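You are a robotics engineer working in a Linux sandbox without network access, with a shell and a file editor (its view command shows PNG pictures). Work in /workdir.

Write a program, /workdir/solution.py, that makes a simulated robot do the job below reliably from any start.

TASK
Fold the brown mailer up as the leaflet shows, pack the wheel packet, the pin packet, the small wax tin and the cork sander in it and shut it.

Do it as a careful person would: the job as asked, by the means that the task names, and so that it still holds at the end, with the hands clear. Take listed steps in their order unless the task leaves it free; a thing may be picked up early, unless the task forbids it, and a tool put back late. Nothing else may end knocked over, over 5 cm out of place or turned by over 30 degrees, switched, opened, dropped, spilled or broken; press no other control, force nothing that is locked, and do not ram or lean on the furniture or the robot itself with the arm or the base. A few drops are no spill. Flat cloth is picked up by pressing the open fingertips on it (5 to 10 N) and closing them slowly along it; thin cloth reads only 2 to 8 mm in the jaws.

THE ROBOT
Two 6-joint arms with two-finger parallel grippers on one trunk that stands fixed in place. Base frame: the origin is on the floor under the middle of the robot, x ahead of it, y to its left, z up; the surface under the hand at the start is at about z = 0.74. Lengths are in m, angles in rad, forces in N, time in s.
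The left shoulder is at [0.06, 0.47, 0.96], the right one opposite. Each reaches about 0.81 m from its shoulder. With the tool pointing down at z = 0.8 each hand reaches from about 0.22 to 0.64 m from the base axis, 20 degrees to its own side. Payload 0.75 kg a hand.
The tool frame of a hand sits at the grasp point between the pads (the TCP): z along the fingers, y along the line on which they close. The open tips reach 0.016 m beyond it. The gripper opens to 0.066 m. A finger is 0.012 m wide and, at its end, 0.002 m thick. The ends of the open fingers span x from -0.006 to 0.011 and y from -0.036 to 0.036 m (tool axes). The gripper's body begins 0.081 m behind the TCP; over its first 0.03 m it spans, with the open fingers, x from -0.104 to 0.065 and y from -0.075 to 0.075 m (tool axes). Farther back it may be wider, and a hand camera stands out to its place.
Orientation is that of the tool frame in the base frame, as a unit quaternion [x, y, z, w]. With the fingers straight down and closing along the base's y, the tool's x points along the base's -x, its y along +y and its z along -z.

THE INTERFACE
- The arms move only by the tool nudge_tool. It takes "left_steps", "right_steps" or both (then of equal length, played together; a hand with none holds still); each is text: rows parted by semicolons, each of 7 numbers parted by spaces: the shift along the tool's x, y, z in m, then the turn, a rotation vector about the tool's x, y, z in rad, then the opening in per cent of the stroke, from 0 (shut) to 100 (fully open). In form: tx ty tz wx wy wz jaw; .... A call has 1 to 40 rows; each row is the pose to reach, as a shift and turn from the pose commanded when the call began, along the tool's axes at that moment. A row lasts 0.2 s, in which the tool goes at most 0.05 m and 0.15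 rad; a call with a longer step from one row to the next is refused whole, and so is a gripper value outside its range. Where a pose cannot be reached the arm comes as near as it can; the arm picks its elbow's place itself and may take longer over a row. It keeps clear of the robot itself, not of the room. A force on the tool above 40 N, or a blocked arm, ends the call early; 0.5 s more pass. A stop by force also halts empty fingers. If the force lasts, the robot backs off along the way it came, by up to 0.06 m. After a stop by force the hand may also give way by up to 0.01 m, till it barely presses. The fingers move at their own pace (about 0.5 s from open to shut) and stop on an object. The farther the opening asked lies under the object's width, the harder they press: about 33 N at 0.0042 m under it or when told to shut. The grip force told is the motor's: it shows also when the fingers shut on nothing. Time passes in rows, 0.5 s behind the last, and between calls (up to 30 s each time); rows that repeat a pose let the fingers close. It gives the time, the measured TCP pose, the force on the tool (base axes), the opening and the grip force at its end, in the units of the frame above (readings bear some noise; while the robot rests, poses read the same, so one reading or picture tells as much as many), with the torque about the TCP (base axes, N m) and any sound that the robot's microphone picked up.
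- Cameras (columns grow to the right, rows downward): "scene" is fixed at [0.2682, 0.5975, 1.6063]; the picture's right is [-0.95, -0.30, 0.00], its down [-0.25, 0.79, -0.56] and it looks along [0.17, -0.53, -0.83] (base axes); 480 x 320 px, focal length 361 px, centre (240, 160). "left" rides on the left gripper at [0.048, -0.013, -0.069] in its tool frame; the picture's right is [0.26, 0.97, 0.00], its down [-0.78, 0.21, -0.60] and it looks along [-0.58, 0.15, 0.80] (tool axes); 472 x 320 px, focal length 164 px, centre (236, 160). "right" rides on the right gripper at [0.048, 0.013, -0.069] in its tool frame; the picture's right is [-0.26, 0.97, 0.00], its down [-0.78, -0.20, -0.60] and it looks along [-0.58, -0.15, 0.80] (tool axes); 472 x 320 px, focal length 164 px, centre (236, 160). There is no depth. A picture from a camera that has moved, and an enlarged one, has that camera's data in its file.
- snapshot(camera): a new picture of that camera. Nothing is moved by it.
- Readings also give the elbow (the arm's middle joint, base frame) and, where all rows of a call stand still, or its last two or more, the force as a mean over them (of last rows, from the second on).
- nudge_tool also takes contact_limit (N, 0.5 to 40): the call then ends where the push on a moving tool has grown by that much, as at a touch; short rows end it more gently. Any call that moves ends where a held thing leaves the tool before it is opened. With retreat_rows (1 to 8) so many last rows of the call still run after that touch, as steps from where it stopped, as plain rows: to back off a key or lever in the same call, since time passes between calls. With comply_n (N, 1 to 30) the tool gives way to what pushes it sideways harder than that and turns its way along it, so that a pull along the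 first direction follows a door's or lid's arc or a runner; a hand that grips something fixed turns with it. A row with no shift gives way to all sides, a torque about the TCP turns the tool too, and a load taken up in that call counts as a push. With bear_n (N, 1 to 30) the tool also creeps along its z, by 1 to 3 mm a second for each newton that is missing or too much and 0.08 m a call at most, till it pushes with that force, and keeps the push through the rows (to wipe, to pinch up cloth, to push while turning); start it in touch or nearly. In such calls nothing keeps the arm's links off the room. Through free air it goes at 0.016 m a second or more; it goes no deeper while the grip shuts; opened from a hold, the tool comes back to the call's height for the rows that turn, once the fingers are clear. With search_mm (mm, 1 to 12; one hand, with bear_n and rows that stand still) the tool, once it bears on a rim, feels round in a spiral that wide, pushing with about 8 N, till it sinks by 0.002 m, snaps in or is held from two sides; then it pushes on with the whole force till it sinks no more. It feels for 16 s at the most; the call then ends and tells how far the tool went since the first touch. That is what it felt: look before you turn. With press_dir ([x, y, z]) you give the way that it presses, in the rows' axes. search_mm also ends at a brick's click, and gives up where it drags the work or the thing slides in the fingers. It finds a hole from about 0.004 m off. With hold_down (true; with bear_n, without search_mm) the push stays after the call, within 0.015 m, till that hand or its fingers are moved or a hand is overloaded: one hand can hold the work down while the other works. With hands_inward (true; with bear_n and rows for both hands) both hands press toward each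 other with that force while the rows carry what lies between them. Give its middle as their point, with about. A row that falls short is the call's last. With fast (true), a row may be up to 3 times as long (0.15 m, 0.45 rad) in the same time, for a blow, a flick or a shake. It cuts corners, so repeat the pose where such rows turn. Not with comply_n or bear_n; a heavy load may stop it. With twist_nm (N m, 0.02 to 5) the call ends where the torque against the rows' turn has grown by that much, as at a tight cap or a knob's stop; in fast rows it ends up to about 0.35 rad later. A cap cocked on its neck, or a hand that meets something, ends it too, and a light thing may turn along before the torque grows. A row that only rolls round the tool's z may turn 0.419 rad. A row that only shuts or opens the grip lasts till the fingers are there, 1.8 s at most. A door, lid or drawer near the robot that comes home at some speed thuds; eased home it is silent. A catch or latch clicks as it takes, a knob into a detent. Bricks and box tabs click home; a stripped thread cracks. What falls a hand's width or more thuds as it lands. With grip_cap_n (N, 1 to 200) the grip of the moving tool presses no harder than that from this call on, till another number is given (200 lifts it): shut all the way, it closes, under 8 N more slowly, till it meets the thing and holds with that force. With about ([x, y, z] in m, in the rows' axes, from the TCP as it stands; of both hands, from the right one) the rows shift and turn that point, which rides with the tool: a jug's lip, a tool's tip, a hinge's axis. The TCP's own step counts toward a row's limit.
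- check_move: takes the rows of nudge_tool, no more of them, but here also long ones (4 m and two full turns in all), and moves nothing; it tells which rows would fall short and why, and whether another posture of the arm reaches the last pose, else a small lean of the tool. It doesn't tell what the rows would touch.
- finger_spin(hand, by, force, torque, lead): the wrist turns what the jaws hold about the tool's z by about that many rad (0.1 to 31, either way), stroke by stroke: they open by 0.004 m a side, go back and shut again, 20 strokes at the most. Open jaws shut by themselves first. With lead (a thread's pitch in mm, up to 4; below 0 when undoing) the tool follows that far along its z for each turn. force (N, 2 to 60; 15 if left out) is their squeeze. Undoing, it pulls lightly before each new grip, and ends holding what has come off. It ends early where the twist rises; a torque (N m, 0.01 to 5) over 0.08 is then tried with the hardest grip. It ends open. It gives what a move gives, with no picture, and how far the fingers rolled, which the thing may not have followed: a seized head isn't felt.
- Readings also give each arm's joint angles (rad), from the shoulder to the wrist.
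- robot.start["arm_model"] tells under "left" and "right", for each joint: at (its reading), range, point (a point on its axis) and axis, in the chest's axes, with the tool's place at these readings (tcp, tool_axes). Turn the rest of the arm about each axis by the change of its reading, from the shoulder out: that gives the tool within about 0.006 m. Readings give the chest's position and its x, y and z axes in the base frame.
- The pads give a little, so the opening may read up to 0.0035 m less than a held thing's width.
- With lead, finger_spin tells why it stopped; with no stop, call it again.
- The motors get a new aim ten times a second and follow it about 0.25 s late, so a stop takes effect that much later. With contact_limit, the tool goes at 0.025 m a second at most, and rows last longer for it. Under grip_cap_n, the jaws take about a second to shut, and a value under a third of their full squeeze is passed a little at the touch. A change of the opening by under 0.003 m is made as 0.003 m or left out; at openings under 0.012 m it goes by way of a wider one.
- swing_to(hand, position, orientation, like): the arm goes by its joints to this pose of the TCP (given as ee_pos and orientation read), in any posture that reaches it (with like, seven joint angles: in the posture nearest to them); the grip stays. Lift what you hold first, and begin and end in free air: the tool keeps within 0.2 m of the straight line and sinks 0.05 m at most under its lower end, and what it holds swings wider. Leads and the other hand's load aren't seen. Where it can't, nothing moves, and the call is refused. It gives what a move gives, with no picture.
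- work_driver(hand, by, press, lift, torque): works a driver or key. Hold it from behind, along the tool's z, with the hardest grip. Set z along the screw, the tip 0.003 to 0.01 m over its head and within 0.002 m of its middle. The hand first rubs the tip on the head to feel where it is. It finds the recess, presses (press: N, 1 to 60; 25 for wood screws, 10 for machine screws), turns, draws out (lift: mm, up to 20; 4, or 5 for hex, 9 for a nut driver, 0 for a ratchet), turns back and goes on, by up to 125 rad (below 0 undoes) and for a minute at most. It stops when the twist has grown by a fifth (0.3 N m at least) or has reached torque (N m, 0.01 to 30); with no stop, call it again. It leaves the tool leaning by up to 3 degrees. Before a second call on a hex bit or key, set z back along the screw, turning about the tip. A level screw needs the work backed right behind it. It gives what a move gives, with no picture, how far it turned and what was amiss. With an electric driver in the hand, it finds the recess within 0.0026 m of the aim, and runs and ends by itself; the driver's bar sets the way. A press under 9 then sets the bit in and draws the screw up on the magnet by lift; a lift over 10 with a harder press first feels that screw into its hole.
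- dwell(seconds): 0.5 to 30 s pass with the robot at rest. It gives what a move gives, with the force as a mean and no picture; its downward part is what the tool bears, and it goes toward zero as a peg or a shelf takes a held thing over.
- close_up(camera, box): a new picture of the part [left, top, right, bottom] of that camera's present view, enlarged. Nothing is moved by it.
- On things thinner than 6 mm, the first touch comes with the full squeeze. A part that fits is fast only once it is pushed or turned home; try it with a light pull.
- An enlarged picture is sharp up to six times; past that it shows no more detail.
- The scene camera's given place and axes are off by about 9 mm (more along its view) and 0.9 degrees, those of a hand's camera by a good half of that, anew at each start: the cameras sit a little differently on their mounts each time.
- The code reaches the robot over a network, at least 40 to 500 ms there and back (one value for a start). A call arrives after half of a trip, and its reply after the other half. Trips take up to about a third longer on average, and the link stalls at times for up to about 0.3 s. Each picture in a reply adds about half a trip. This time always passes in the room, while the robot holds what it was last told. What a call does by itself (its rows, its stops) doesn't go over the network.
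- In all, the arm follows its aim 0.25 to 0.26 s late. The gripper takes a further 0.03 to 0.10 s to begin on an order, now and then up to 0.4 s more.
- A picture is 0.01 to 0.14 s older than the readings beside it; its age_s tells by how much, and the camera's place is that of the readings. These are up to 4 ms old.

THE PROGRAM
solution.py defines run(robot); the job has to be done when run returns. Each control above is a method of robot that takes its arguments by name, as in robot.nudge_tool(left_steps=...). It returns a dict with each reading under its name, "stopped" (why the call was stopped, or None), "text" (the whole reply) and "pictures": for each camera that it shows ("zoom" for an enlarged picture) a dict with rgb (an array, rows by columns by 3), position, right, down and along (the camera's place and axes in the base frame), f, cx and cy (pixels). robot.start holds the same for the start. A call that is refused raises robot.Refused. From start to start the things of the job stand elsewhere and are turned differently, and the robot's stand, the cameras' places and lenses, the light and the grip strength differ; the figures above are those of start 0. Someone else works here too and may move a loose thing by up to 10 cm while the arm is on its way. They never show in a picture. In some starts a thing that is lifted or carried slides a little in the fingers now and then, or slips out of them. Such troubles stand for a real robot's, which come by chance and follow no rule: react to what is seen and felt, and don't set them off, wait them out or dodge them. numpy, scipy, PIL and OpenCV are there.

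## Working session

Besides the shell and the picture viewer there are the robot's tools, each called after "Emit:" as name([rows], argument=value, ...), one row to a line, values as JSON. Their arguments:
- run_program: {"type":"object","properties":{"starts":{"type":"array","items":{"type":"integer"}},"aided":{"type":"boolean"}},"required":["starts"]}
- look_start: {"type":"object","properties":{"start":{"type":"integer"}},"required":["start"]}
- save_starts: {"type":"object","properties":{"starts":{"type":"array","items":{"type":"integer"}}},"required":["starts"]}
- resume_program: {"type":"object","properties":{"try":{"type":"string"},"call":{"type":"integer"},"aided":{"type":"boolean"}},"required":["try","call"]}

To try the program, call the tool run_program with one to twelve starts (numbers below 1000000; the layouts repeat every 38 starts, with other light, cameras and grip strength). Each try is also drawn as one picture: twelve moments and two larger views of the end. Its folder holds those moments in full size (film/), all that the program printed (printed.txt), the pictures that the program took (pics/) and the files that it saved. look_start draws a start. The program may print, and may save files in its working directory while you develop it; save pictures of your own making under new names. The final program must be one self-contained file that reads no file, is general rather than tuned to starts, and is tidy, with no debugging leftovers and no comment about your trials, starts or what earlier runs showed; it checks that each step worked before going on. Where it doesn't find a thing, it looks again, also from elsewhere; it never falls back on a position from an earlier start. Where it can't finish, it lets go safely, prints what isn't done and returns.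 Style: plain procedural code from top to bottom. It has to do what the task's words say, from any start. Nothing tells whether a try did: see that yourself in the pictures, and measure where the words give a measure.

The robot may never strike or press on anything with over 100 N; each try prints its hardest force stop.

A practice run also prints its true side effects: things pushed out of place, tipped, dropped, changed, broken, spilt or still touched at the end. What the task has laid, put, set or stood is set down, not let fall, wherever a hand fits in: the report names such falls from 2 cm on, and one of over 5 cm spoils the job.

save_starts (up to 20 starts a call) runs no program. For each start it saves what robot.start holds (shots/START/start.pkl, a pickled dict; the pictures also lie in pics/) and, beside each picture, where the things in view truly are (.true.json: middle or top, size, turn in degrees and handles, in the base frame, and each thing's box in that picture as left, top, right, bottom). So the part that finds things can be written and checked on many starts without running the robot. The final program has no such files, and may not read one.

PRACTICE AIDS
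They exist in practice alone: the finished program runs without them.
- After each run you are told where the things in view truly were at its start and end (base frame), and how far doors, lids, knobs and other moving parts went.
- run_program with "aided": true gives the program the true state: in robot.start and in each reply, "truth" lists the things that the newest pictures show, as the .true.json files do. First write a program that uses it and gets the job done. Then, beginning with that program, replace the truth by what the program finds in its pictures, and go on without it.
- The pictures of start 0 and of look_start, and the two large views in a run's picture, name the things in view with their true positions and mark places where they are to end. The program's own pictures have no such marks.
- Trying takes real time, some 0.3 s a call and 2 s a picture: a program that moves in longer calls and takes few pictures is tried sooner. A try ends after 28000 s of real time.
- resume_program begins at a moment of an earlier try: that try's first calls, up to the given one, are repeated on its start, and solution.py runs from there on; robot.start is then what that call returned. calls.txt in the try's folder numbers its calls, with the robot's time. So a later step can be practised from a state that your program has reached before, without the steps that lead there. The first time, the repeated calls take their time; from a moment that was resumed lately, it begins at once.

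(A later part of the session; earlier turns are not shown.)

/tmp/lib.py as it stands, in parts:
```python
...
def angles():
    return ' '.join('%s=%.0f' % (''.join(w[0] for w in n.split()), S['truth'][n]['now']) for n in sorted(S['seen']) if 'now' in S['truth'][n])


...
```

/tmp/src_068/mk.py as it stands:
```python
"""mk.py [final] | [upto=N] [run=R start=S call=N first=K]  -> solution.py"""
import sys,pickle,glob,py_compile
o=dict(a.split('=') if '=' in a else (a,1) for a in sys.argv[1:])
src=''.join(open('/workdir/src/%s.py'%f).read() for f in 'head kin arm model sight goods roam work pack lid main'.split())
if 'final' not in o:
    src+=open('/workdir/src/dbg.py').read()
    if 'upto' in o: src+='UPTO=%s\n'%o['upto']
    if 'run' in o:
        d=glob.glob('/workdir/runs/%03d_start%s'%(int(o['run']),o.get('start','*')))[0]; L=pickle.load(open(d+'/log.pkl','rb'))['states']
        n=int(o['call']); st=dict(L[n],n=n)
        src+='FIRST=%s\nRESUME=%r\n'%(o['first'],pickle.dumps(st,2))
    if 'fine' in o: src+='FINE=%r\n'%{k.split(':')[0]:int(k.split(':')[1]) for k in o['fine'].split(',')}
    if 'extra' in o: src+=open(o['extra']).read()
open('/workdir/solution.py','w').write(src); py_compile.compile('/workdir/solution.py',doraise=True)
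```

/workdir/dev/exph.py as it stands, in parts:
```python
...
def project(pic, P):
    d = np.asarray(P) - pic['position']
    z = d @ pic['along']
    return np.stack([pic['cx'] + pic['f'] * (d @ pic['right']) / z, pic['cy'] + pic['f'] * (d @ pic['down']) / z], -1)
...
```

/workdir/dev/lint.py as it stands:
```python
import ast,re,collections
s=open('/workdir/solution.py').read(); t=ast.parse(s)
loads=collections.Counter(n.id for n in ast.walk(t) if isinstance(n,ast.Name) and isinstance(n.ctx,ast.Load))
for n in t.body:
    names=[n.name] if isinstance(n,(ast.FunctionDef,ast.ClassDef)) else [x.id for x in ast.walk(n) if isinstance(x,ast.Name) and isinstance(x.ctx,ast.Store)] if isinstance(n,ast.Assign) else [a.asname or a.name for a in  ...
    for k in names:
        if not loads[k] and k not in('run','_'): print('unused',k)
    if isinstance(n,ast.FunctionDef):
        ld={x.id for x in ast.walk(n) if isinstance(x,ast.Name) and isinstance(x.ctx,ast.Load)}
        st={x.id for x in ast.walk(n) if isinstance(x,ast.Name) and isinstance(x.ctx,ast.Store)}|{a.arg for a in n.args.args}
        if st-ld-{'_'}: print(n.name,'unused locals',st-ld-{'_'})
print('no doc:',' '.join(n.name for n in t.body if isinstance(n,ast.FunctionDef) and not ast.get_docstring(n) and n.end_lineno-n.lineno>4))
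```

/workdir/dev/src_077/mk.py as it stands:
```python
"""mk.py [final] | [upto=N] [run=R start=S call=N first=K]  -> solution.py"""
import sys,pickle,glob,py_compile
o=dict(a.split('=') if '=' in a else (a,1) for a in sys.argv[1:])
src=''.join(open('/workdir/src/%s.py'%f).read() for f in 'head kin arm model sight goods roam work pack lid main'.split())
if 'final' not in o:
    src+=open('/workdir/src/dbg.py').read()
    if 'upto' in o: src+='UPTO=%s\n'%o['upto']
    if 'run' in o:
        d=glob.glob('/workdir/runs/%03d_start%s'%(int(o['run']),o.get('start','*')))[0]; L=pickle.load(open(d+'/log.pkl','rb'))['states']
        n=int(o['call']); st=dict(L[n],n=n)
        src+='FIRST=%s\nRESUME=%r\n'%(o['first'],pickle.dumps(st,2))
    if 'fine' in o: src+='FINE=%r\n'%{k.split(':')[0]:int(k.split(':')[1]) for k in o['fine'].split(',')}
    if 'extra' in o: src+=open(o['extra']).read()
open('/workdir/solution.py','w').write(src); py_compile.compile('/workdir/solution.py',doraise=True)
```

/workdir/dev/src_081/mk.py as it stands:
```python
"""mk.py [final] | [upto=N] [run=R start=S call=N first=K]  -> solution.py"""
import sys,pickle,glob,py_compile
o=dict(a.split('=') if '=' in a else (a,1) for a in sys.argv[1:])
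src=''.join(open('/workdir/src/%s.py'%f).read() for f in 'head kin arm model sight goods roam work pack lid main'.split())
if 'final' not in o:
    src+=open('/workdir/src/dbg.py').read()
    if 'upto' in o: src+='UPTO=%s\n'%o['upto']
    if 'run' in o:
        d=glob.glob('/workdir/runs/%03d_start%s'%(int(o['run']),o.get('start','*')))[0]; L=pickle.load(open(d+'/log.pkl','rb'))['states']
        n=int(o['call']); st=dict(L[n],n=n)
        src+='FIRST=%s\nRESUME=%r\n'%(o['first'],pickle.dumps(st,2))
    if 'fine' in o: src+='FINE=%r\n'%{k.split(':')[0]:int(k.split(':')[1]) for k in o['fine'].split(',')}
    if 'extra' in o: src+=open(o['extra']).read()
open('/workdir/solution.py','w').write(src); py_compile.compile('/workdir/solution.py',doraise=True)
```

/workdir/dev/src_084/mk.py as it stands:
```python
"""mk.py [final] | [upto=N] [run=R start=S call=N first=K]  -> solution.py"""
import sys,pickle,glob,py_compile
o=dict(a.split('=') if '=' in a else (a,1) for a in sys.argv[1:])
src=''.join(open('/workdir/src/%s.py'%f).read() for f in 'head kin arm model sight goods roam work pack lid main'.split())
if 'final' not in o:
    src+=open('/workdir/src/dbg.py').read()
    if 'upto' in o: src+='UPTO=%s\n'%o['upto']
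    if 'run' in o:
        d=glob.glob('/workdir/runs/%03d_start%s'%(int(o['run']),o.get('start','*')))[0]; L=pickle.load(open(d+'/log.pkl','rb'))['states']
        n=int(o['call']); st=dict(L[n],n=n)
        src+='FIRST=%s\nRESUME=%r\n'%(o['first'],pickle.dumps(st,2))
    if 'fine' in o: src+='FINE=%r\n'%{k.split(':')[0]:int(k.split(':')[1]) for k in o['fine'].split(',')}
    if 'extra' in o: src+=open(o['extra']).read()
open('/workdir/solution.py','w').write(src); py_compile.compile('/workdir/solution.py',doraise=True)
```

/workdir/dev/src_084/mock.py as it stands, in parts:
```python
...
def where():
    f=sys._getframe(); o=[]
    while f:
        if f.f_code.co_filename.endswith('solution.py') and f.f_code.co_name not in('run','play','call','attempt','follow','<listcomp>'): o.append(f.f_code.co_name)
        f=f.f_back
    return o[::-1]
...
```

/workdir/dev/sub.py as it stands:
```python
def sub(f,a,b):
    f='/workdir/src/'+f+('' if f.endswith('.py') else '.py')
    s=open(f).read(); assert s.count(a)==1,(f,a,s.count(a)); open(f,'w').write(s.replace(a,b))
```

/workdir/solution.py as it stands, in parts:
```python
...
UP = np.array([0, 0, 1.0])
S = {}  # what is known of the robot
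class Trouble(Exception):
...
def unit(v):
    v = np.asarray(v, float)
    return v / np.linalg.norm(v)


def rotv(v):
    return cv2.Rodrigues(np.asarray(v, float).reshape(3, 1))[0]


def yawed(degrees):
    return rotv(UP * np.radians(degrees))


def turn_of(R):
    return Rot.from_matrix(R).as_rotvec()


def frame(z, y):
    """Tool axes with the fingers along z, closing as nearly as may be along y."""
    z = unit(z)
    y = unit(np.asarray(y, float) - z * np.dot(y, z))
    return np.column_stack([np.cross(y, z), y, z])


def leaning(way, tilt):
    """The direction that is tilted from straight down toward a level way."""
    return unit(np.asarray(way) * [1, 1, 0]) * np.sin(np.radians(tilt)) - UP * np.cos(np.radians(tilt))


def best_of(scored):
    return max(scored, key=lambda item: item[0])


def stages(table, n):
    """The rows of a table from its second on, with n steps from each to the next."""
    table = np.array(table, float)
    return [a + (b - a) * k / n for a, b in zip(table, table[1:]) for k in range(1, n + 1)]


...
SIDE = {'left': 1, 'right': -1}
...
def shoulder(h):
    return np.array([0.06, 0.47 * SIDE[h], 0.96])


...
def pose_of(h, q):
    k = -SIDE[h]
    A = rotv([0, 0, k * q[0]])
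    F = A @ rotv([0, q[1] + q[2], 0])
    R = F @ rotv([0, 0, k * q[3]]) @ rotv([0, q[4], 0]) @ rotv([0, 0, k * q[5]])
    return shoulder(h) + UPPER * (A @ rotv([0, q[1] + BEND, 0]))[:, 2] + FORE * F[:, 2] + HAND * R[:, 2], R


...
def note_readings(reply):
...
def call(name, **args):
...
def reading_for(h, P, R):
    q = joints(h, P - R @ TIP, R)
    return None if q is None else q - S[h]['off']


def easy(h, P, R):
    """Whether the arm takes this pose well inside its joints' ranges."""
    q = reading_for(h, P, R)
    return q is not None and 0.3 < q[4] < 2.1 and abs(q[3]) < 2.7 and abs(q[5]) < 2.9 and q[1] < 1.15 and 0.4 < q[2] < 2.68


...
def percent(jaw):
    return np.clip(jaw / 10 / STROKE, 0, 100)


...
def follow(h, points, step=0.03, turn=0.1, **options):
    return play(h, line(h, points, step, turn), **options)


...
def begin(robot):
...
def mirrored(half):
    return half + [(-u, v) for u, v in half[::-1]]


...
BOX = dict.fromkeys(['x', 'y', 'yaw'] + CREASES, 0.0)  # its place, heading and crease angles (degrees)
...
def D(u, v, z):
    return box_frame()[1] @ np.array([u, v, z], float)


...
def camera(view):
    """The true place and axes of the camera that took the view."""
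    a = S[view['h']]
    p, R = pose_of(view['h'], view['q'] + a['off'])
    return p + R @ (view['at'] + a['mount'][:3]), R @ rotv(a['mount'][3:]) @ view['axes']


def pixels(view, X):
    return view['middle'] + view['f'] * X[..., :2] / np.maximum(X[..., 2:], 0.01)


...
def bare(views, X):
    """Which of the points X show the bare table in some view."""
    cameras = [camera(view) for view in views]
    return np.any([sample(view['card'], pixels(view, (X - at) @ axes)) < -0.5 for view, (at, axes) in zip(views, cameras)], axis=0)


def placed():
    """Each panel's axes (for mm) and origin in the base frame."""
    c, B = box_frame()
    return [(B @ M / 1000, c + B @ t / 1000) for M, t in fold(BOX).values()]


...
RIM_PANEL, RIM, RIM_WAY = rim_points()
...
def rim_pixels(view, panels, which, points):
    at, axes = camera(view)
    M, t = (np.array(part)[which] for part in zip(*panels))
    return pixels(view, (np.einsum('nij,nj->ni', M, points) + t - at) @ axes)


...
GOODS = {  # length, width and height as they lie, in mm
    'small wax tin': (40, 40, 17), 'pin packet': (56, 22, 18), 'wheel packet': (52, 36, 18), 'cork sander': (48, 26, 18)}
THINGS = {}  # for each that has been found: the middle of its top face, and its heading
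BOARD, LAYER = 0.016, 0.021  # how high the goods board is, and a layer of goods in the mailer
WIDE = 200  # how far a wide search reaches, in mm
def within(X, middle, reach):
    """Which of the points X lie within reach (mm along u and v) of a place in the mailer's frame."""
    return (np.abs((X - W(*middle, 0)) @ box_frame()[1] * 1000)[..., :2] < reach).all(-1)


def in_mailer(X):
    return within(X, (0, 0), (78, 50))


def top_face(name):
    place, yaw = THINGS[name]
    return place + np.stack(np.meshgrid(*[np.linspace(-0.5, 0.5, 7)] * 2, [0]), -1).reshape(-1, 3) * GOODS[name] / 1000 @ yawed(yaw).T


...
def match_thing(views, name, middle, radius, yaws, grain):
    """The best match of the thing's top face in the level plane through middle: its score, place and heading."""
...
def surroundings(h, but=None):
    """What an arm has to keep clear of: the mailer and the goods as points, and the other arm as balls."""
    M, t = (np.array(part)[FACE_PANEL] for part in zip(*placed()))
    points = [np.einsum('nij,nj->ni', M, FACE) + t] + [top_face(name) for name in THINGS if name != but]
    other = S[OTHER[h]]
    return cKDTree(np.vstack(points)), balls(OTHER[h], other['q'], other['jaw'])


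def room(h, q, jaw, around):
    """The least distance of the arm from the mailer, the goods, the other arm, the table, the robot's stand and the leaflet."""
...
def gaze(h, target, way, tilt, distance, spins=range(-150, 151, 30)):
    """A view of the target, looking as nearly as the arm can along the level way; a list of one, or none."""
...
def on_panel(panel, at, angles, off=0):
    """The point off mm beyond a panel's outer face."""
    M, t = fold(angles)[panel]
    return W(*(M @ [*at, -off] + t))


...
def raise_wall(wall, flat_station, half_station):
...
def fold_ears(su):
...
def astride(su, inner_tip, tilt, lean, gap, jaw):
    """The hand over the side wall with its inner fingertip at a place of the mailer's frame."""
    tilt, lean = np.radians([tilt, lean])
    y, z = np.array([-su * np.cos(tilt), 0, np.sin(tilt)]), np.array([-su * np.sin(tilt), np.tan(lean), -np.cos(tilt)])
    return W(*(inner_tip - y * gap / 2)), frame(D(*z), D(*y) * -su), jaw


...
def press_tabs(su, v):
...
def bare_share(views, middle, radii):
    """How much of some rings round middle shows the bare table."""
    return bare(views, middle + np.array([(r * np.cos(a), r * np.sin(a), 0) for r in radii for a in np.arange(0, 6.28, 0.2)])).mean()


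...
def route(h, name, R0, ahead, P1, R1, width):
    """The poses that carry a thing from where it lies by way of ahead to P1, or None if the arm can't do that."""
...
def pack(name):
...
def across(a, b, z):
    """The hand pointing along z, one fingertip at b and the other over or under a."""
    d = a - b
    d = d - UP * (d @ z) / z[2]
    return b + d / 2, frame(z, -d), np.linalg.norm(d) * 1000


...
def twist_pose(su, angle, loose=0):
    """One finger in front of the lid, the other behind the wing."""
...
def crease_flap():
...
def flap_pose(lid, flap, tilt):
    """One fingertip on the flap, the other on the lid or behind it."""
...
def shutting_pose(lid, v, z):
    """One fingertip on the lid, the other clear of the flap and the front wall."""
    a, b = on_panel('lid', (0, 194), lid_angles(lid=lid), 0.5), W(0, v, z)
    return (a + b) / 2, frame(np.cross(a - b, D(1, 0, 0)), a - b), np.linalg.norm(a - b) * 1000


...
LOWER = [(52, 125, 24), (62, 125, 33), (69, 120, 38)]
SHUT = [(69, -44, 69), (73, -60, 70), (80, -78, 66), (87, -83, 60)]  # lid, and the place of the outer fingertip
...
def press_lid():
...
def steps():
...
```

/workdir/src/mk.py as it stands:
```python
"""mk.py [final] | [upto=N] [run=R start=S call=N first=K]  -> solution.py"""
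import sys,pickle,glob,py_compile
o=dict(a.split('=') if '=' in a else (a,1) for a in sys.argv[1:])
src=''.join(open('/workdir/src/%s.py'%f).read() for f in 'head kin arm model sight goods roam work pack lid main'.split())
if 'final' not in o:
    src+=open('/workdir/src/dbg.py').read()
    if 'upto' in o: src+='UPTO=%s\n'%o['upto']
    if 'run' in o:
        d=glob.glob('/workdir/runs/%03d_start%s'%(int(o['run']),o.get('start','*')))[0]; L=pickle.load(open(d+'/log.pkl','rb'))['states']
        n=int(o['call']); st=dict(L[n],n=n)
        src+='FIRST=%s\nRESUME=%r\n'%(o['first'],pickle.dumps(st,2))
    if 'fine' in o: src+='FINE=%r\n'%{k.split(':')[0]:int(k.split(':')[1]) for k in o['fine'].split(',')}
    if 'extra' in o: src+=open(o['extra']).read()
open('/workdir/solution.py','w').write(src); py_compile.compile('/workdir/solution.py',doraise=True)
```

```bash
cd /workdir && cat src/mock.py | cut -c1-220
```

```text
"""ideal robot, no vision: python3 src/mock.py STARTS"""
import sys,os,pickle,json,time,numpy as np
from scipy.spatial.transform import Rotation as Rot
sys.path.insert(0,'/workdir/dev')
from clear import hand
from functools import lru_cache
from matplotlib_free import inside_dist
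@lru_cache(None)
def cloud(gap):
    H=hand(gap); H={k:(v[v[:,2]<-28] if k[0]=='f' else v) for k,v in H.items()}
    H={k:v[np.unique(np.round(v/7).astype(int),axis=0,return_index=True)[1]] for k,v in H.items()}
    return np.concatenate(list(H.values())),np.concatenate([[k]*len(v) for k,v in H.items()])
def where():
    f=sys._getframe(); o=[]
    while f:
        if f.f_code.co_filename.endswith('solution.py') and f.f_code.co_name not in('run','play','call','attempt','follow','<listcomp>'): o.append(f.f_code.co_name)
        f=f.f_back
    return o[::-1]
def local(fn,key):
    f=sys._getframe()
    while f:
        if f.f_code.co_name==fn: return f.f_locals[key]
        f=f.f_back
def hits(G,P,R,gap,lim=5):
    c,B=G['box_frame'](); X,nm=cloud(int(gap/4)*4); X=X@(B.T@R).T+B.T@(P-c)*1000; out={}
    if X[:,2].min()>290: return {}
    for n,(Rn,t) in G['fold'](G['BOX']).items():
        L=(X-t)@Rn; i=np.where(np.abs(L[:,2]-1.5)<1.5+lim)[0]
        if not len(i): continue
        d=np.hypot(inside_dist(n,G['PANELS'][n][3],L[i,:2]),np.maximum(np.abs(L[i,2]-1.5)-2.5,0))
        if d.min()<lim: out[nm[i[d.argmin()]]+'/'+n]=round(float(d.min()))
    return out
class Refused(Exception): pass
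class Robot:
    Refused=Refused
    def __init__(s,st):
        s.start=pickle.load(open(f'/workdir/shots/{st}/start.pkl','rb')); s.th={}
        for c in ['scene','left','right']:
            for t in json.load(open(f'/workdir/shots/{st}/pics/000_{c}.true.json'))['things']: s.th[t['name']]=t
        s.a={h:[np.array(s.start[h+'_ee_pos']),Rot.from_quat(s.start[h+'_orientation']).as_matrix(),100] for h in('left','right')}
        s.t=0; s.n=0; s.said=set(); s.pics=0
    def rep(s,**k):
        s.n+=1; G=s.G; r={'stopped':None,'text':'heard: click, click' if 'press_tabs' in where() else '','t':s.t,'pictures':{}}
        for h,(p,R,j) in s.a.items():
            q=G['joints'](h,p,R); q=np.zeros(6) if q is None else q; P=local('land','P')
            gap=max(j*.00066,(local('pinch','thickness') or local('move_thing','width') or 2)/1000)
            if 'pinch_roll' in where() and 'grip' in where(): gap=.06
            r.update({h+'_ee_pos':list(p),h+'_orientation':list(Rot.from_matrix(R).as_quat()),h+"_ft_force":[0,0,20*(P is not None and G['S'][h]['want'] is not None and local('land','z') is not None and local('land','z')
        r.update(k); return r
    def nudge_tool(s,left_steps=None,right_steps=None,**o):
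        G=s.G; w=where()
        for h,st in(('left',left_steps),('right',right_steps)):
            if not st: continue
            rows=np.array([[float(x) for x in r.split()] for r in st.split(';')]); assert len(rows)<=40
            p0,R0,_=s.a[h]; p,R=p0,R0; q0=G['joints'](h,p,R); bad=set(); near={}; other='left' if h=='right' else 'right'; O,ro=G['balls'](other,G['S'][other]['q'],G['S'][other]['jaw'])
            for r in rows:
                p1=p0+R0@r[:3]; R1=R0@Rot.from_rotvec(r[3:6]).as_matrix()
                assert np.linalg.norm(p1-p)<.0501 and Rot.from_matrix(R.T@R1).magnitude()<.1501 and 0<=r[6]<=100
                p,R=p1,R1; q=G['joints'](h,p,R)
                if q is None: bad.add('reach'); continue
                if q[4]<.22: bad.add('singular')
                if q[4]>2.15 or abs(q[3])>3 or abs(q[5])>3 or q[1]>1.2 or q[2]>3.05 or q[1]<-1.8: bad.add('limit')
                if q0 is not None and abs(q-q0).max()>.4: bad.add('jump')
                q0=q; TP,TR=G['pose_of'](h,q+G['S'][h]['off'])
                for c in [(-.11,.02,-.125),(-.11,-.02,-.125),(-.1,.02,-.097),(-.1,-.02,-.097),(.065,0,-.08),(.02,.075,-.074),(.02,-.075,-.074),(-.018,.075,-.074),(-.018,-.075,-.074),(0,.04,-.2),(0,-.04,-.2),(.04,0,-.2),(
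                    x=TP+TR@c
                    if x[2]<.744: bad.add('table')
                    if x[2]<.845 and x[0]<.185: bad.add('platform')
                    if x[0]-.3*(x[2]-.74)>.6: bad.add('leaflet')
                X,rr=G['balls'](h,q,r[6]*.66)
                if (np.linalg.norm(X[:,None]-O,axis=2)-ro-rr[:,None]).min()<.015: bad.add('otherarm')
                if os.environ.get('HIT') and not {'carry','grip','lead'}&set(w):
                    for k,v in hits(G,TP+TR@[.0025,0,.016],TR,r[6]*.66).items(): near[k]=min(v,near.get(k,9))
            if near: bad.add(' '.join('%s=%d'%k for k in near.items()))
            key=('>'.join(w),tuple(sorted(bad)))
            if bad and key not in s.said: s.said.add(key); print('  ',s.n+1,h,key[0],*bad,np.round(p,2),q if q is None else np.round(q,1))
            s.a[h]=[p,R,rows[-1,6]]; s.t+=.2*len(rows)+.8
        return s.rep()
    def swing_to(s,hand,position,orientation,**o):
        s.a[hand][:2]=np.array(position),Rot.from_quat(orientation).as_matrix(); return s.rep()
    def dwell(s,seconds): s.t+=seconds; return s.rep()
    def snapshot(s,camera): s.pics+=1; return s.rep(pictures={camera:s.start['pictures'][camera]})
def landlocals():
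    f=sys._getframe()
    while f.f_code.co_name!='land': f=f.f_back
    return f.f_locals
if __name__=='__main__':
    os.makedirs('/tmp/mock',exist_ok=True); os.chdir('/tmp/mock')
    for st in sys.argv[1:]:
        r=Robot(int(st)); G=r.G={}; exec(compile(open('/workdir/solution.py').read(),'/workdir/solution.py','exec'),G); t0=time.time()
        if 'brown mailer' not in r.th or any(n not in r.th for n in G['GOODS']): print('no truth',st); continue
        def cal():
            m=r.th['brown mailer']; G['BOX'].update(x=m['centre'][0],y=m['centre'][1],yaw=m['yaw']); G['park']('right')
            T=np.clip(G['W'](0,30,0),[.33,.14,0],[.4,.26,1]); n=len(G['survey']('left',T,G['ROUND']['left'])); G['park']('left'); k=len(G['survey']('right',T-[0,.1,0],G['ROUND']['right'])); G['park']('right')
            if n<10 or k<6: print('   cal views',n,k)
        where_is={n:(np.array(r.th[n]['centre'])+[0,0,.009],r.th[n]['yaw']) for n in G['GOODS']}
        def match(views,name,middle,radius,yaws,grain):
            p,y=where_is[name]; return (.7 if abs(p-middle)[:2].max()*1000<=radius else 0),np.array([*p[:2],middle[2]]),y
        mv=G['move_thing']
        def move(h,name,*a):
            k=mv(h,name,*a); where_is[name]=G['THINGS'][name]; return k
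        move.__code__=move.__code__.replace(co_name='move')
        fg=G['finger']
        G.update(calibrate=cal,as_view=lambda h,p:{},fit_mailer=lambda v,l:True,match_thing=match,move_thing=move,bare_share=lambda v,m,r_:float(m[1]>.08),
                 finger=lambda h,w:np.array([0,0,.743 if w@G['D'](1,0,0)>0 else .74 if local('heights','angle')<0 else .7407]),_print=lambda *a:print('  ',*a))
        if 'LOG' not in G: G['print']=lambda *a:print('  ',*a)
        G['run'](r); print('ok',st,r.n,'calls',r.pics,'pics',round(r.t),'s',round(time.time()-t0),'cpu')
```

```bash
cd /workdir && sed -i "s/        G=s.G; w=where()$/        G=s.G; w=where(); s.__dict__.setdefault('log',[]).append((left_steps,right_steps,sorted(o.items())))/; s/print('ok',st,r.n,'calls'/import hashlib; print('ok',st,hashlib.md5(repr(r.log).encode()).hexdigest()[:8],r.n,'calls'/" src/mock.py && python3 src/mk.py final && python3 src/mock.py 36 7 | grep '^ok\|The mailer\|Not\|Trouble'; cp solution.py /tmp/before.py
cat > /tmp/e2.py <<'EOF'
from sub import sub
# ---- head
sub('head','''S = {}  # what is known of the robot
''','''S = {}  # what is known of the robot; under 'left' and 'right', of each arm
''')
sub('head','''class Trouble(Exception):
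    pass
''','''class Trouble(Exception):
    """A step did not go as planned."""
''')
# ---- kin
sub('kin','''def pose_of(h, q):
''','''def pose_of(h, q):
    """The TCP's place and axes for six joint angles."""
''')
# ---- arm
sub('arm','''def note_readings(reply):
''','''def note_readings(reply):
    """Keep each arm's pose, joint angles, force and finger gap."""
''')
sub('arm','''def call(name, **args):
''','''def call(name, **args):
    """Use one of the robot's controls, and count the clicks that it hears."""
''')
sub('arm','''    return q is not None and 0.3 < q[4] < 2.1 and abs(q[3]) < 2.7 and abs(q[5]) < 2.9 and q[1] < 1.15 and 0.4 < q[2] < 2.68
''','''    if q is None:
        return False
    return q[1] < 1.15 and 0.4 < q[2] < 2.68 and abs(q[3]) < 2.7 and 0.3 < q[4] < 2.1 and abs(q[5]) < 2.9
''')
sub('arm','''    return way * friction + np.array([0, -0.026 * load, -0.004, 0, 0, 0]) + np.where(way > 0, trim[0], trim[1]) * np.abs(way)
''','''    sag = np.array([0, 0.026 * load, 0.004, 0, 0, 0])
    return way * friction - sag + np.where(way > 0, trim[0], trim[1]) * np.abs(way)
''')
sub('arm','''    """Play joint rows. Where the robot stops because a thing leaves the fingers, go on; or, if it was to be held, give False."""
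''','''    """Play joint rows, each (angles, opening in mm), leading the joints by their lag and by a push in N.

    Where the robot stops because a thing leaves the fingers, go on; or give False, if it was to be held.
    With learn, the miss at the end trims the lag for later moves.
    """
''')
sub('arm','''        text = ';'.join(' '.join('%.6f' % x for x in [*(R0.T @ (p - p0)), *w, percent(jaw)]) for (p, _, jaw), w in zip(steps[:n], turns))
''','''        numbers = [[*(R0.T @ (p - p0)), *w, percent(jaw)] for (p, _, jaw), w in zip(steps[:n], turns)]
        text = ';'.join(' '.join('%.6f' % x for x in row) for row in numbers)
''')
sub('arm','''def begin(robot):
''','''def begin(robot):
    """Set up what is known of each arm; off and mount are the errors of its joints' readings and of its camera."""
''')
# ---- model
sub('model','''# The blank, in mm: u to the right, v toward the lid. Each panel: parent, a point on its crease, crease direction, outline.
CARD = 3.0
TABLE = 0.74
''','''CARD = 3.0  # its thickness in mm
TABLE = 0.74
''')
sub('model','''PANELS = {
''','''# The blank, in mm: u to the right, v toward the lid.
# Each panel has a parent, a point on its crease, the crease's direction and an outline.
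PANELS = {
''')
sub('model','''(-1, 0), mirrored([(4.2, -104.6),''','''(-1, 0),
              mirrored([(4.2, -104.6),''')
sub('model','''(1, 0), mirrored([(77.3, 224.6),''','''(1, 0),
             mirrored([(77.3, 224.6),''')
sub('model','''            ('outer', 'base', 93.3, [(93.3, -56.9), (99, -57.8), (151.3, -57.8), (151.3, 57.8), (99, 57.8), (93.3, 56.9)]),
''','''            ('outer', 'base', 93.3, OUTER),
''')
sub('model','''            ('wing', 'lid', 81.9, [(82.2, 117.5), (91.2, 119), (98.8, 123), (106.5, 129.3), (114.6, 138.8), (123.3, 150.9),
                                   (130.4, 163.7), (130.4, 200.8), (82.2, 217.6)])):
''','''            ('wing', 'lid', 81.9, WING)):
''')
sub('model','''EAR = [''','''OUTER = [(93.3, -56.9), (99, -57.8), (151.3, -57.8), (151.3, 57.8), (99, 57.8), (93.3, 56.9)]
WING = [(82.2, 117.5), (91.2, 119), (98.8, 123), (106.5, 129.3), (114.6, 138.8), (123.3, 150.9), (130.4, 163.7),
        (130.4, 200.8), (82.2, 217.6)]
EAR = [''')
sub('model','''def D(u, v, z):
''','''def D(u, v, z):
    """A direction of the mailer's frame in the base frame."""
''')
# ---- sight
sub('sight','''    view = dict(h=h, q=S[h]['q'].copy(), f=picture['f'], middle=np.array([picture['cx'], picture['cy']]) - 0.5,
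                at=R.T @ (picture['position'] - p), axes=R.T @ np.column_stack([picture[k] for k in ('right', 'down', 'along')]),
''','''    axes = np.column_stack([picture[key] for key in ('right', 'down', 'along')])
    view = dict(h=h, q=S[h]['q'].copy(), f=picture['f'], middle=np.array([picture['cx'], picture['cy']]) - 0.5,
                at=R.T @ (picture['position'] - p), axes=R.T @ axes,
''')
sub('sight','''    cameras = [camera(view) for view in views]
    return np.any([sample(view['card'], pixels(view, (X - at) @ axes)) < -0.5 for view, (at, axes) in zip(views, cameras)], axis=0)
''','''    return np.any([sample(view['card'], project(view, X)) < -0.5 for view in views], axis=0)
''')
sub('sight','''def sample(image''','''def project(view, X):
    """The pixels at which the view shows the points X of the base frame."""
    at, axes = camera(view)
    return pixels(view, (X - at) @ axes)


def sample(image''')
sub('sight','''    at, axes = camera(view)
    M, t = (np.array(part)[which] for part in zip(*panels))
    return pixels(view, (np.einsum('nij,nj->ni', M, points) + t - at) @ axes)
''','''    M, t = (np.array(part)[which] for part in zip(*panels))
    return project(view, np.einsum('nij,nj->ni', M, points) + t)
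''')
sub('sight','''    """Pair the rim points that should show with the steps within reach: from card to table, or from light card to dark."""''',
 '''    """Pair the rim points that should show with the steps within reach: from card to table, or from light to dark."""''')
sub('sight','''    which, points, at, normal, inner, sharp, length = (x[keep] for x in (RIM_PANEL, RIM, at, normal, inner, sharp, length))
''','''    which, points = RIM_PANEL[keep], RIM[keep]
    at, normal, inner, sharp, length = (x[keep] for x in (at, normal, inner, sharp, length))
''')
sub('sight','''    signal, card = np.where(inner[:, None], 80 * sample(view['shade'], ray), sample(view['contrast'], ray)), sample(view['card'], ray)
''','''    signal = np.where(inner[:, None], 80 * sample(view['shade'], ray), sample(view['contrast'], ray))
    card = sample(view['card'], ray)
''')
sub('sight','''    return dict(which=which[found], points=points[found], normal=normal[found], goal=(at + normal * shift[:, None])[found],
                weight=(np.minimum(1, 2 * length) * np.where(inner, 0.5, 1))[found], seen=which[seen],
                wrong=which[(inside < -0.5) | (outside > 0.5) & ~seen & (~inner | sharp & (inside > 0.5))])
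''','''    wrong = (inside < -0.5) | (outside > 0.5) & ~seen & (~inner | sharp & (inside > 0.5))
    goal, weight = at + normal * shift[:, None], np.minimum(1, 2 * length) * np.where(inner, 0.5, 1)
    return dict(which=which[found], points=points[found], normal=normal[found], goal=goal[found], weight=weight[found],
                seen=which[seen], wrong=which[wrong])


def misses(views, edges):
    """By how many pixels each paired rim point misses its edge."""
    panels = placed()
    return np.concatenate([((rim_pixels(view, panels, e['which'], e['points']) - e['goal']) * e['normal']).sum(1)
                           for view, e in zip(views, edges)])
''')
sub('sight','''

        def misses():
            panels = placed()
            return np.concatenate([((rim_pixels(view, panels, e['which'], e['points']) - e['goal']) * e['normal']).sum(1)
                                   for view, e in zip(views, edges)])

        miss, J = misses(), []''','''
        miss, J = misses(views, edges), []''')
sub('sight','J.append((misses() - miss)','J.append((misses(views, edges) - miss)')
# ---- goods
sub('goods','''    'small wax tin': (40, 40, 17), 'pin packet': (56, 22, 18), 'wheel packet': (52, 36, 18), 'cork sander': (48, 26, 18)}''',
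'''    'small wax tin': (40, 40, 17), 'pin packet': (56, 22, 18),
    'wheel packet': (52, 36, 18), 'cork sander': (48, 26, 18)}''')
sub('goods','''    return place + np.stack(np.meshgrid(*[np.linspace(-0.5, 0.5, 7)] * 2, [0]), -1).reshape(-1, 3) * GOODS[name] / 1000 @ yawed(yaw).T
''','''    grid = np.stack(np.meshgrid(*[np.linspace(-0.5, 0.5, 7)] * 2, [0]), -1).reshape(-1, 3)
    return place + grid * GOODS[name] / 1000 @ yawed(yaw).T
''')
sub('goods','''    """The views laid onto the level grid X: the direction of edges (doubled, as complex numbers) and the thing's colour."""''',
'''    """The views laid onto the level grid X: edges' doubled directions (as complex numbers) and the thing's colour."""''')
sub('goods','''        at, axes = camera(view)
        px = pixels(view, (X - at) @ axes).astype(np.float32)''','''        px = project(view, X).astype(np.float32)''')
sub('goods','''        like = {'wheel packet': b - g, 'pin packet': r - g - np.abs(g - b)}.get(name, np.minimum(g - b, 2 * (r - g) + 0.3))
''','''        blue, red, tan = b - g, r - g - np.abs(g - b), np.minimum(g - b, 2 * (r - g) + 0.3)
        like = {'wheel packet': blue, 'pin packet': red}.get(name, tan)
''')
sub('goods','''    allowed = (np.abs(X - middle).max(-1) <= radius / 1000) & (X[..., 0] > S['edge']) & (X[..., 0] < 0.6) & ~(in_mailer(X) & (radius == WIDE))
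''','''    allowed = (np.abs(X - middle).max(-1) <= radius / 1000) & (X[..., 0] > S['edge']) & (X[..., 0] < 0.6)
    if radius == WIDE:
        allowed &= ~in_mailer(X)
''')
sub('goods','''        out, normal = (np.abs(z) - 18.5, z ** 2 / (np.abs(z) ** 2 + 1e-9)) if length == width else (np.maximum(a, b), np.sign(a - b))
''','''        if length == width:
            out, normal = np.abs(z) - 18.5, z ** 2 / (np.abs(z) ** 2 + 1e-9)
        else:
            out, normal = np.maximum(a, b), np.sign(a - b)
''')
# ---- roam
sub('roam','''        rows += [(k, u, v, CARD / 2) for u in np.arange(low[0] + 6, high[0], 10) for v in np.arange(low[1] + 6, high[1], 10)
                 if cv2.pointPolygonTest(np.float32(outline[:, :2]), (u, v), False) > 0]
''','''        grid = [(u, v) for u in np.arange(low[0] + 6, high[0], 10) for v in np.arange(low[1] + 6, high[1], 10)]
        rows += [(k, *at, CARD / 2) for at in grid if cv2.pointPolygonTest(np.float32(outline[:, :2]), at, False) > 0]
''')
sub('roam','''    parts = [(0, s * (jaw / 2 + y), -z, r) for s in (1, -1) for y, z, r in ((2, 4, 5), (5, 16, 10), (9, 33, 15), (13, 53, 20), (16, 75, 25))]
    parts += [(0, y, -102, 21) for y in (-60, -30, 0, 30, 60)]
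    parts += [(50, -13 * SIDE[h], -99, 21), (-10, 0, -132, 32), (-52, 0, -134, 28), (-90, 0, -134, 30), (0, 0, -175, 40), (0, 0, -216, 42)]
    parts = np.array(parts) / 1000
''','''    fingers = [(0, s * (jaw / 2 + y), -z, r) for s in (1, -1)
               for y, z, r in ((2, 4, 5), (5, 16, 10), (9, 33, 15), (13, 53, 20), (16, 75, 25))]
    rail = [(0, y, -102, 21) for y in (-60, -30, 0, 30, 60)]
    body = [(50, -13 * SIDE[h], -99, 21), (-10, 0, -132, 32), (-52, 0, -134, 28), (-90, 0, -134, 30)]
    wrist = [(0, 0, -175, 40), (0, 0, -216, 42)]
    parts = np.array(fingers + rail + body + wrist) / 1000
''')
sub('roam','''    """The least distance of the arm from the mailer, the goods, the other arm, the table, the robot's stand and the leaflet."""''',
'''    """The arm's least distance from the mailer and goods, the other arm, the table, the stand and the leaflet."""''')
sub('roam','''    ways.sort(key=lambda way: np.linalg.norm(np.diff(way, axis=0) * [3, 3, 3, 1, 1, 0.5], axis=1).sum() + 0.1 * len(way))
''','''    costs = [3, 3, 3, 1, 1, 0.5]  # of turning each joint
    ways.sort(key=lambda way: np.linalg.norm(np.diff(way, axis=0) * costs, axis=1).sum() + 0.1 * len(way))
''')
sub('roam','''(-60, 40, 0.38, -150), (0, 40, 0.38, 150), (30, 20, 0.38, 150)]}''','''(-60, 40, 0.38, -150),
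              (0, 40, 0.38, 150), (30, 20, 0.38, 150)]}''')
sub('roam','''    loose, walls = [name for name in loose if name in free], [name for name in ('front', 'back') if name in free and BOX[name] > 20]
''','''    loose = [name for name in loose if name in free]
    walls = [name for name in ('front', 'back') if name in free and BOX[name] > 20]
''')
# ---- work
sub('work','''    points = [(start + shift * s + yawed(turn * s) @ (P - start), yawed(turn * s) @ R, S['left']['jaw']) for s in np.arange(1, 9) / 8]
''','''    points = [(start + shift * s + yawed(turn * s) @ (P - start), yawed(turn * s) @ R, S['left']['jaw'])
              for s in np.arange(1, 9) / 8]
''')
sub('work','''    """Draw the flat blank to where the left arm has room round it, first aside and then square, by its far ends in turn."""''',
'''    """Draw the flat blank, by its far ends in turn, aside to where the left arm has room round it, and then square."""''')
sub('work','''    """Raise a flat ear a little: one fingertip presses behind its crease, the other takes its edge, and the hand rolls."""''',
'''    """Raise a flat ear a little: one fingertip presses behind its crease, the other takes its edge, the hand rolls."""''')
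sub('work','''    hold = ear, (-104, sv * (97 if BOX[wall] < 45 else 102)), (0.85, -sv * 0.53), sv  # a deep grip to raise it, a long lever to bend it
''','''    lever = 97 if BOX[wall] < 45 else 102  # a deep grip to raise it, a long lever to bend it
    hold = ear, (-104, sv * lever), (0.85, -sv * 0.53), sv
''')
sub('work','''def raise_wall(wall, flat_station, half_station):
''','''def raise_wall(wall, flat_station, half_station):
    """Stand the front or back wall up by its left ear, which is first pinched up and creased."""
''')
sub('work','''    return (a + b) / 2, frame(leaning(D(0, 1, 0), np.interp(angle, [0, 120], [12, 0])), b - a), np.linalg.norm(a - b) * 1000
''','''    R = frame(leaning(D(0, 1, 0), np.interp(angle, [0, 120], [12, 0])), b - a)
    return (a + b) / 2, R, np.linalg.norm(a - b) * 1000
''')
sub('work','''def fold_ears(su):
''','''def fold_ears(su):
    """Bend both ears of a side far in, so that they spring back square."""
''')
sub('work','''    gap = (96 + 58 * np.cos(np.radians(outer)) - su * b[0]) / np.cos(np.radians(tilt)) + np.interp(inner, [12, 55], [10, 0])
    return astride(su, b, tilt, lean, np.clip(gap, 12, 66), np.clip(gap, 12, 66))
''','''    span = (96 + 58 * np.cos(np.radians(outer)) - su * b[0]) / np.cos(np.radians(tilt))
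    gap = np.clip(span + np.interp(inner, [12, 55], [10, 0]), 12, 66)
    return astride(su, b, tilt, lean, gap, gap)
''')
sub('work','''def press_tabs(su, v):
''','''def press_tabs(su, v):
    """Press on top of the side wall with the shut fingertips."""
''')
# ---- pack
sub('pack','''(-26, 27, 28), 'wheel packet\'''','''(-26, 27, 28),
    'wheel packet\'''')
sub('pack','''    return bare(views, middle + np.array([(r * np.cos(a), r * np.sin(a), 0) for r in radii for a in np.arange(0, 6.28, 0.2)])).mean()
''','''    rings = np.array([(r * np.cos(a), r * np.sin(a), 0) for r in radii for a in np.arange(0, 6.28, 0.2)])
    return bare(views, middle + rings).mean()
''')
sub('pack','''    _, place, yaw = best_of(match_thing(views, name, np.array([*middle[:2], top + z]), radius, range(0, 180, 10), 2) for z in (0, BOARD))
''','''    planes = [np.array([*middle[:2], top + z]) for z in (0, BOARD)]
    _, place, yaw = best_of(match_thing(views, name, at, radius, range(0, 180, 10), 2) for at in planes)
''')
sub('pack','''    levels = (CARD / 1000, LAYER) if in_mailer(place) else (0,) if bare_share(views, place, [0.04]) > 0.55 else (BOARD,)
    return best_of(match_thing(views, name, np.array([*place[:2], top + z]), 10, yaw + np.arange(-9, 10, 1.5), 1) for z in levels)
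''','''    if in_mailer(place):
        levels = [CARD / 1000, LAYER]
    else:
        levels = [0 if bare_share(views, place, [0.04]) > 0.55 else BOARD]
    planes = [np.array([*place[:2], top + z]) for z in levels]
    return best_of(match_thing(views, name, at, 10, yaw + np.arange(-9, 10, 1.5), 1) for at in planes)
''')
sub('pack','''    views = [view for turn in (0, 80, -80) for view in gaze(h, middle, yawed(turn + turned) @ (middle - shoulder(h)), 20, distance)]
''','''    ways = [yawed(turn + turned) @ (middle - shoulder(h)) for turn in (0, 80, -80)]
    views = [view for way in ways for view in gaze(h, middle, way, 20, distance)]
''')
sub('pack','''    points = [(P0, R0)] + [(start + (ahead - start) * s, rotv(turn * s) @ R0) for s in np.linspace(0, 1, 25)] + [(P1, R1)]
    if not all(easy(h, *point) for point in points) or room(h, reading_for(h, P0, R0), min(66, width + 14), surroundings(h, name)) < 0.001:
        return None
''','''    aloft = [(start + (ahead - start) * s, rotv(turn * s) @ R0) for s in np.linspace(0, 1, 25)]
    points = [(P0, R0), *aloft, (P1, R1)]
    if not all(easy(h, *point) for point in points):
        return None
    if room(h, reading_for(h, P0, R0), min(66, width + 14), surroundings(h, name)) < 0.001:
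        return None
''')
sub('pack','''    under = [GOODS[other][2] for other in THINGS if other != name and within(top_face(other), (u, v), (length / 2, width / 2 - 2)).any()]
''','''    under = [GOODS[other][2] for other in THINGS
             if other != name and within(top_face(other), (u, v), (length / 2, width / 2 - 2)).any()]
''')
sub('pack','''    for tilt in (10, 20, 0, 30):
        for closing in (90, -90, 0, 180):
            for spot in spots:
                for lean, heading in [(lean, BOX['yaw'] + k) for lean in (90, -90) for k in (0, 180, 30, 210, -30, 150)]:
                    R0 = frame(leaning(yawed(yaw + closing + lean)[:, 0], tilt), yawed(yaw + closing)[:, 0])
                    R1, across_it = yawed(heading - yaw) @ R0, width if closing % 180 else length
                    points = easy('right', spot, R1) and route('right', name, R0, spot + UP * 0.053, spot + UP * 0.0085, R1, across_it)
                    if points:
                        return points, across_it
    return None
''','''    tilts, closings, leans, askews = (10, 20, 0, 30), (90, -90, 0, 180), (90, -90), (0, 180, 30, 210, -30, 150)
    for tilt, closing, spot, lean, turn in product(tilts, closings, spots, leans, askews):
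        R0 = frame(leaning(yawed(yaw + closing + lean)[:, 0], tilt), yawed(yaw + closing)[:, 0])
        R1, gripped = yawed(BOX['yaw'] + turn - yaw) @ R0, width if closing % 180 else length
        if easy('right', spot, R1):
            points = route('right', name, R0, spot + UP * 0.053, spot + UP * 0.0085, R1, gripped)
            if points:
                return points, gripped
    return None
''')
sub('head','import re\n','import re\nfrom itertools import product\n')
sub('pack','''    """Lower the open fingers round the thing; tells whether it still lay where it was found and they got down beside it."""''',
'''    """Lower the open fingers round the thing; tells whether it still lay where it was found and they got beside it."""''')
sub('pack','''    THINGS[name] = np.array([*P1[:2], points[-1][0][2] + (GOODS[name][2] - 9) / 1000]), yaw + np.degrees(turn_of(R1 @ R.T)[2])
''','''    top = points[-1][0][2] + (GOODS[name][2] - 9) / 1000
    THINGS[name] = np.array([*P1[:2], top]), yaw + np.degrees(turn_of(R1 @ R.T)[2])
''')
sub('pack','''def pack(name):
''','''def pack(name):
    """Move the thing, by way of the right hand if need be, till it is seen lying in the mailer."""
''')
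# ---- lid
sub('lid','''    return across(a, b, unit(D(-su * np.interp(angle, [40, 110], [0.25, 0.45]), -np.interp(angle, [40, 150], [0.24, 0]), -1)))
''','''    inward, forward = np.interp(angle, [40, 110], [0.25, 0.45]), np.interp(angle, [40, 150], [0.24, 0])
    return across(a, b, unit(D(-su * inward, -forward, -1)))
''')
sub('lid','''            follow('left', [twist_pose(su, e) for e in range(0, 116, 5)] + [twist_pose(su, e, 3) for e in range(100, 39, -10)])
''','''            twist = [twist_pose(su, e) for e in range(0, 116, 5)]
            follow('left', twist + [twist_pose(su, e, 3) for e in range(100, 39, -10)])
''')
sub('lid','''def crease_flap():
''','''def crease_flap():
    """Take the flap by its faces and bend it, so that it stays half folded."""
''')
sub('lid','''    gap = min(56, 1000 * (on_panel('lid', (0, 200), angles, 0.5) - b) @ normal / (R[:, 1] @ normal) + np.interp(flap, [40, 95], [20, 0]))
''','''    span = 1000 * (on_panel('lid', (0, 200), angles, 0.5) - b) @ normal / (R[:, 1] @ normal)
    gap = min(56, span + np.interp(flap, [40, 95], [20, 0]))
''')
sub('lid','''FOLD_IN = [(-3, 35, -18), (4, 60, -20), (12, 85, -24), (14, 105, -20), (14, 125, -13), (16, 125, -11)]  # lid, flap, the hand's tilt
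''','''FOLD_IN = [  # lid, flap, the hand's tilt
    (-3, 35, -18), (4, 60, -20), (12, 85, -24), (14, 105, -20), (14, 125, -13), (16, 125, -11)]
''')
sub('lid','''    follow('left', [(P + lower, R, jaw) for P, R, jaw in [flap_pose(*LOWER[-1])] * 4 + [shutting_pose(*row) for row in stages(SHUT, 5)]])
''','''    poses = [flap_pose(*LOWER[-1])] * 4 + [shutting_pose(*row) for row in stages(SHUT, 5)]
    follow('left', [(P + lower, R, jaw) for P, R, jaw in poses])
''')
sub('lid','''def press_lid():
''','''def press_lid():
    """Push the tucked lid home with two fingertips."""
''')
sub('main','''def steps():
''','''def steps():
    """The job in its order. A station is a place and heading of the mailer at which both arms reach what they need."""
''')
EOF
dev/py.sh /tmp/e2.py && python3 src/mk.py final && python3 dev/lint.py; awk 'length($0)>120 {print FNR": "$0}' solution.py; python3 src/mock.py 36 7 | grep '^ok\|The mailer\|Not\|Trouble'
```

```text
   The mailer is folded, packed and shut.
ok 36 3aa8a9ad 1181 calls 182 pics 2020 s 14 cpu
   The mailer is folded, packed and shut.
ok 7 9141e2aa 1182 calls 182 pics 2005 s 15 cpu
no doc: run
   The mailer is folded, packed and shut.
ok 36 3aa8a9ad 1181 calls 182 pics 2020 s 15 cpu
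   The mailer is folded, packed and shut.
ok 7 9141e2aa 1182 calls 182 pics 2005 s 15 cpu
```

```bash
cd /workdir && python3 src/mk.py run=84 start=22 call=690 first=12 upto=15
```

```text
(no output)
```

Emit:
resume_program(try="084_start22", call=690, aided=true)

```text
start 22: the program ran to its end; ended at 1771 s after 269 calls; force stops 0; side effects: none; picture: runs/085_start22/film.png
truly, at the start (base frame, m): brown mailer middle [0.406, 0.216, 0.741], turned -93.0 degrees; wheel packet middle [0.517, -0.18, 0.765], turned -59.0 degrees; brown mailer inside top [0.41, 0.215, 0.743], turned -93.0 degrees; pin packet middle [0.458, -0.221, 0.765], turned -46.0 degrees; small wax tin middle [0.46, -0.105, 0.765], turned -143.0 degrees; cork sander middle [0.403, -0.148, 0.765], turned -65.0 degrees; brown mailer right outer wall middle [0.398, 0.093, 0.741], turned to -0.0 degrees (shut 90.0, open 0.0); brown mailer right wall top middle [0.396, 0.061, 0.741], turned to 0.0 degrees (shut 90.0, open 0.0); brown mailer right front ear middle [0.315, 0.106, 0.741], turned to -0.0 degrees (shut 90.0, open 0.0); brown mailer right back ear middle [0.483, 0.096, 0.741], turned to 0.0 degrees (shut 90.0, open 0.0); brown mailer right inner wall middle [0.395, 0.029, 0.741], turned to 0.0 degrees (shut 90.0, open 0.0); brown mailer front wall middle [0.32, 0.221, 0.741], turned to 0.0 degrees (shut 90.0, open 0.0); brown mailer back wall middle [0.491, 0.211, 0.741], turned to -0.0 degrees (shut 90.0, open 0.0); brown mailer right lid wing middle [0.57, 0.102, 0.741], turned to 0.0 degrees (shut 90.0, open 0.0); goods board middle [0.461, -0.162, 0.748], turned -143.0 degrees; brown mailer lid middle [0.575, 0.206, 0.741], turned to -0.0 degrees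 (shut 90.0, open 0.0)
truly, at the end (base frame, m): brown mailer middle [0.388, 0.343, 0.742], turned 75.0 degrees; wheel packet middle [0.397, 0.31, 0.752], turned 75.0 degrees; brown mailer inside top [0.384, 0.345, 0.743], turned 75.0 degrees; pin packet middle [0.353, 0.324, 0.752], turned 76.0 degrees; small wax tin middle [0.377, 0.38, 0.752], turned -67.0 degrees; cork sander middle [0.414, 0.368, 0.752], turned 75.0 degrees; brown mailer right lid wing middle [0.36, 0.458, 0.855], turned to 1.1 degrees (shut 90.0, open 0.0); brown mailer tuck flap middle [0.332, 0.359, 0.935], turned to -0.0 degrees (shut 90.0, open 0.0); brown mailer right wall top middle [0.412, 0.43, 0.8], turned to 87.4 degrees (shut 90.0, open 0.0); brown mailer lid middle [0.332, 0.359, 0.854], turned to -0.1 degrees (shut 90.0, open 0.0); brown mailer right outer wall middle [0.413, 0.434, 0.771], turned to 89.5 degrees (shut 90.0, open 0.0); brown mailer right inner wall middle [0.411, 0.427, 0.771], turned to 91.9 degrees (shut 90.0, open 0.0); goods board middle [0.461, -0.162, 0.748], turned -143.0 degrees; brown mailer back wall middle [0.333, 0.359, 0.771], turned to 89.5 degrees (shut 90.0, open 0.0); brown mailer left lid wing middle [0.305, 0.259, 0.855], turned to 0.1 degrees (shut 90.0, open 0.0); brown mailer front wall middle [0.442, 0.328, 0.77], turned to 89.8 degrees (shut 90.0, open 0.0)
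truly, parts that move: brown mailer right outer wall turns from 90 (shut) to 0 (open) degrees: -0 at the start, -2.7 to 90.4 on the way, 89.5 at the end; brown mailer right wall top turns from 90 (shut) to 0 (open) degrees: 0 at the start, -0.8 to 99.3 on the way, 87.4 at the end; brown mailer right front ear turns from 90 (shut) to 0 (open) degrees: -0 at the start, -55.9 to 120.3 on the way, 89.5 at the end; brown mailer right back ear turns from 90 (shut) to 0 (open) degrees: 0 at the start, -23.5 to 155 on the way, 89.5 at the end; brown mailer right inner wall turns from 90 (shut) to 0 (open) degrees: 0 at the start, 0 to 110.2 on the way, 91.9 at the end; brown mailer front wall turns from 90 (shut) to 0 (open) degrees: 0 at the start, -1.2 to 155.8 on the way, 89.8 at the end; brown mailer back wall turns from 90 (shut) to 0 (open) degrees: -0 at the start, -0.2 to 154.3 on the way, 89.5 at the end; brown mailer right lid wing turns from 90 (shut) to 0 (open) degrees: 0 at the start, 0 to 1.2 on the way, 1.1 at the end
The mailer is folded, packed and shut.
```

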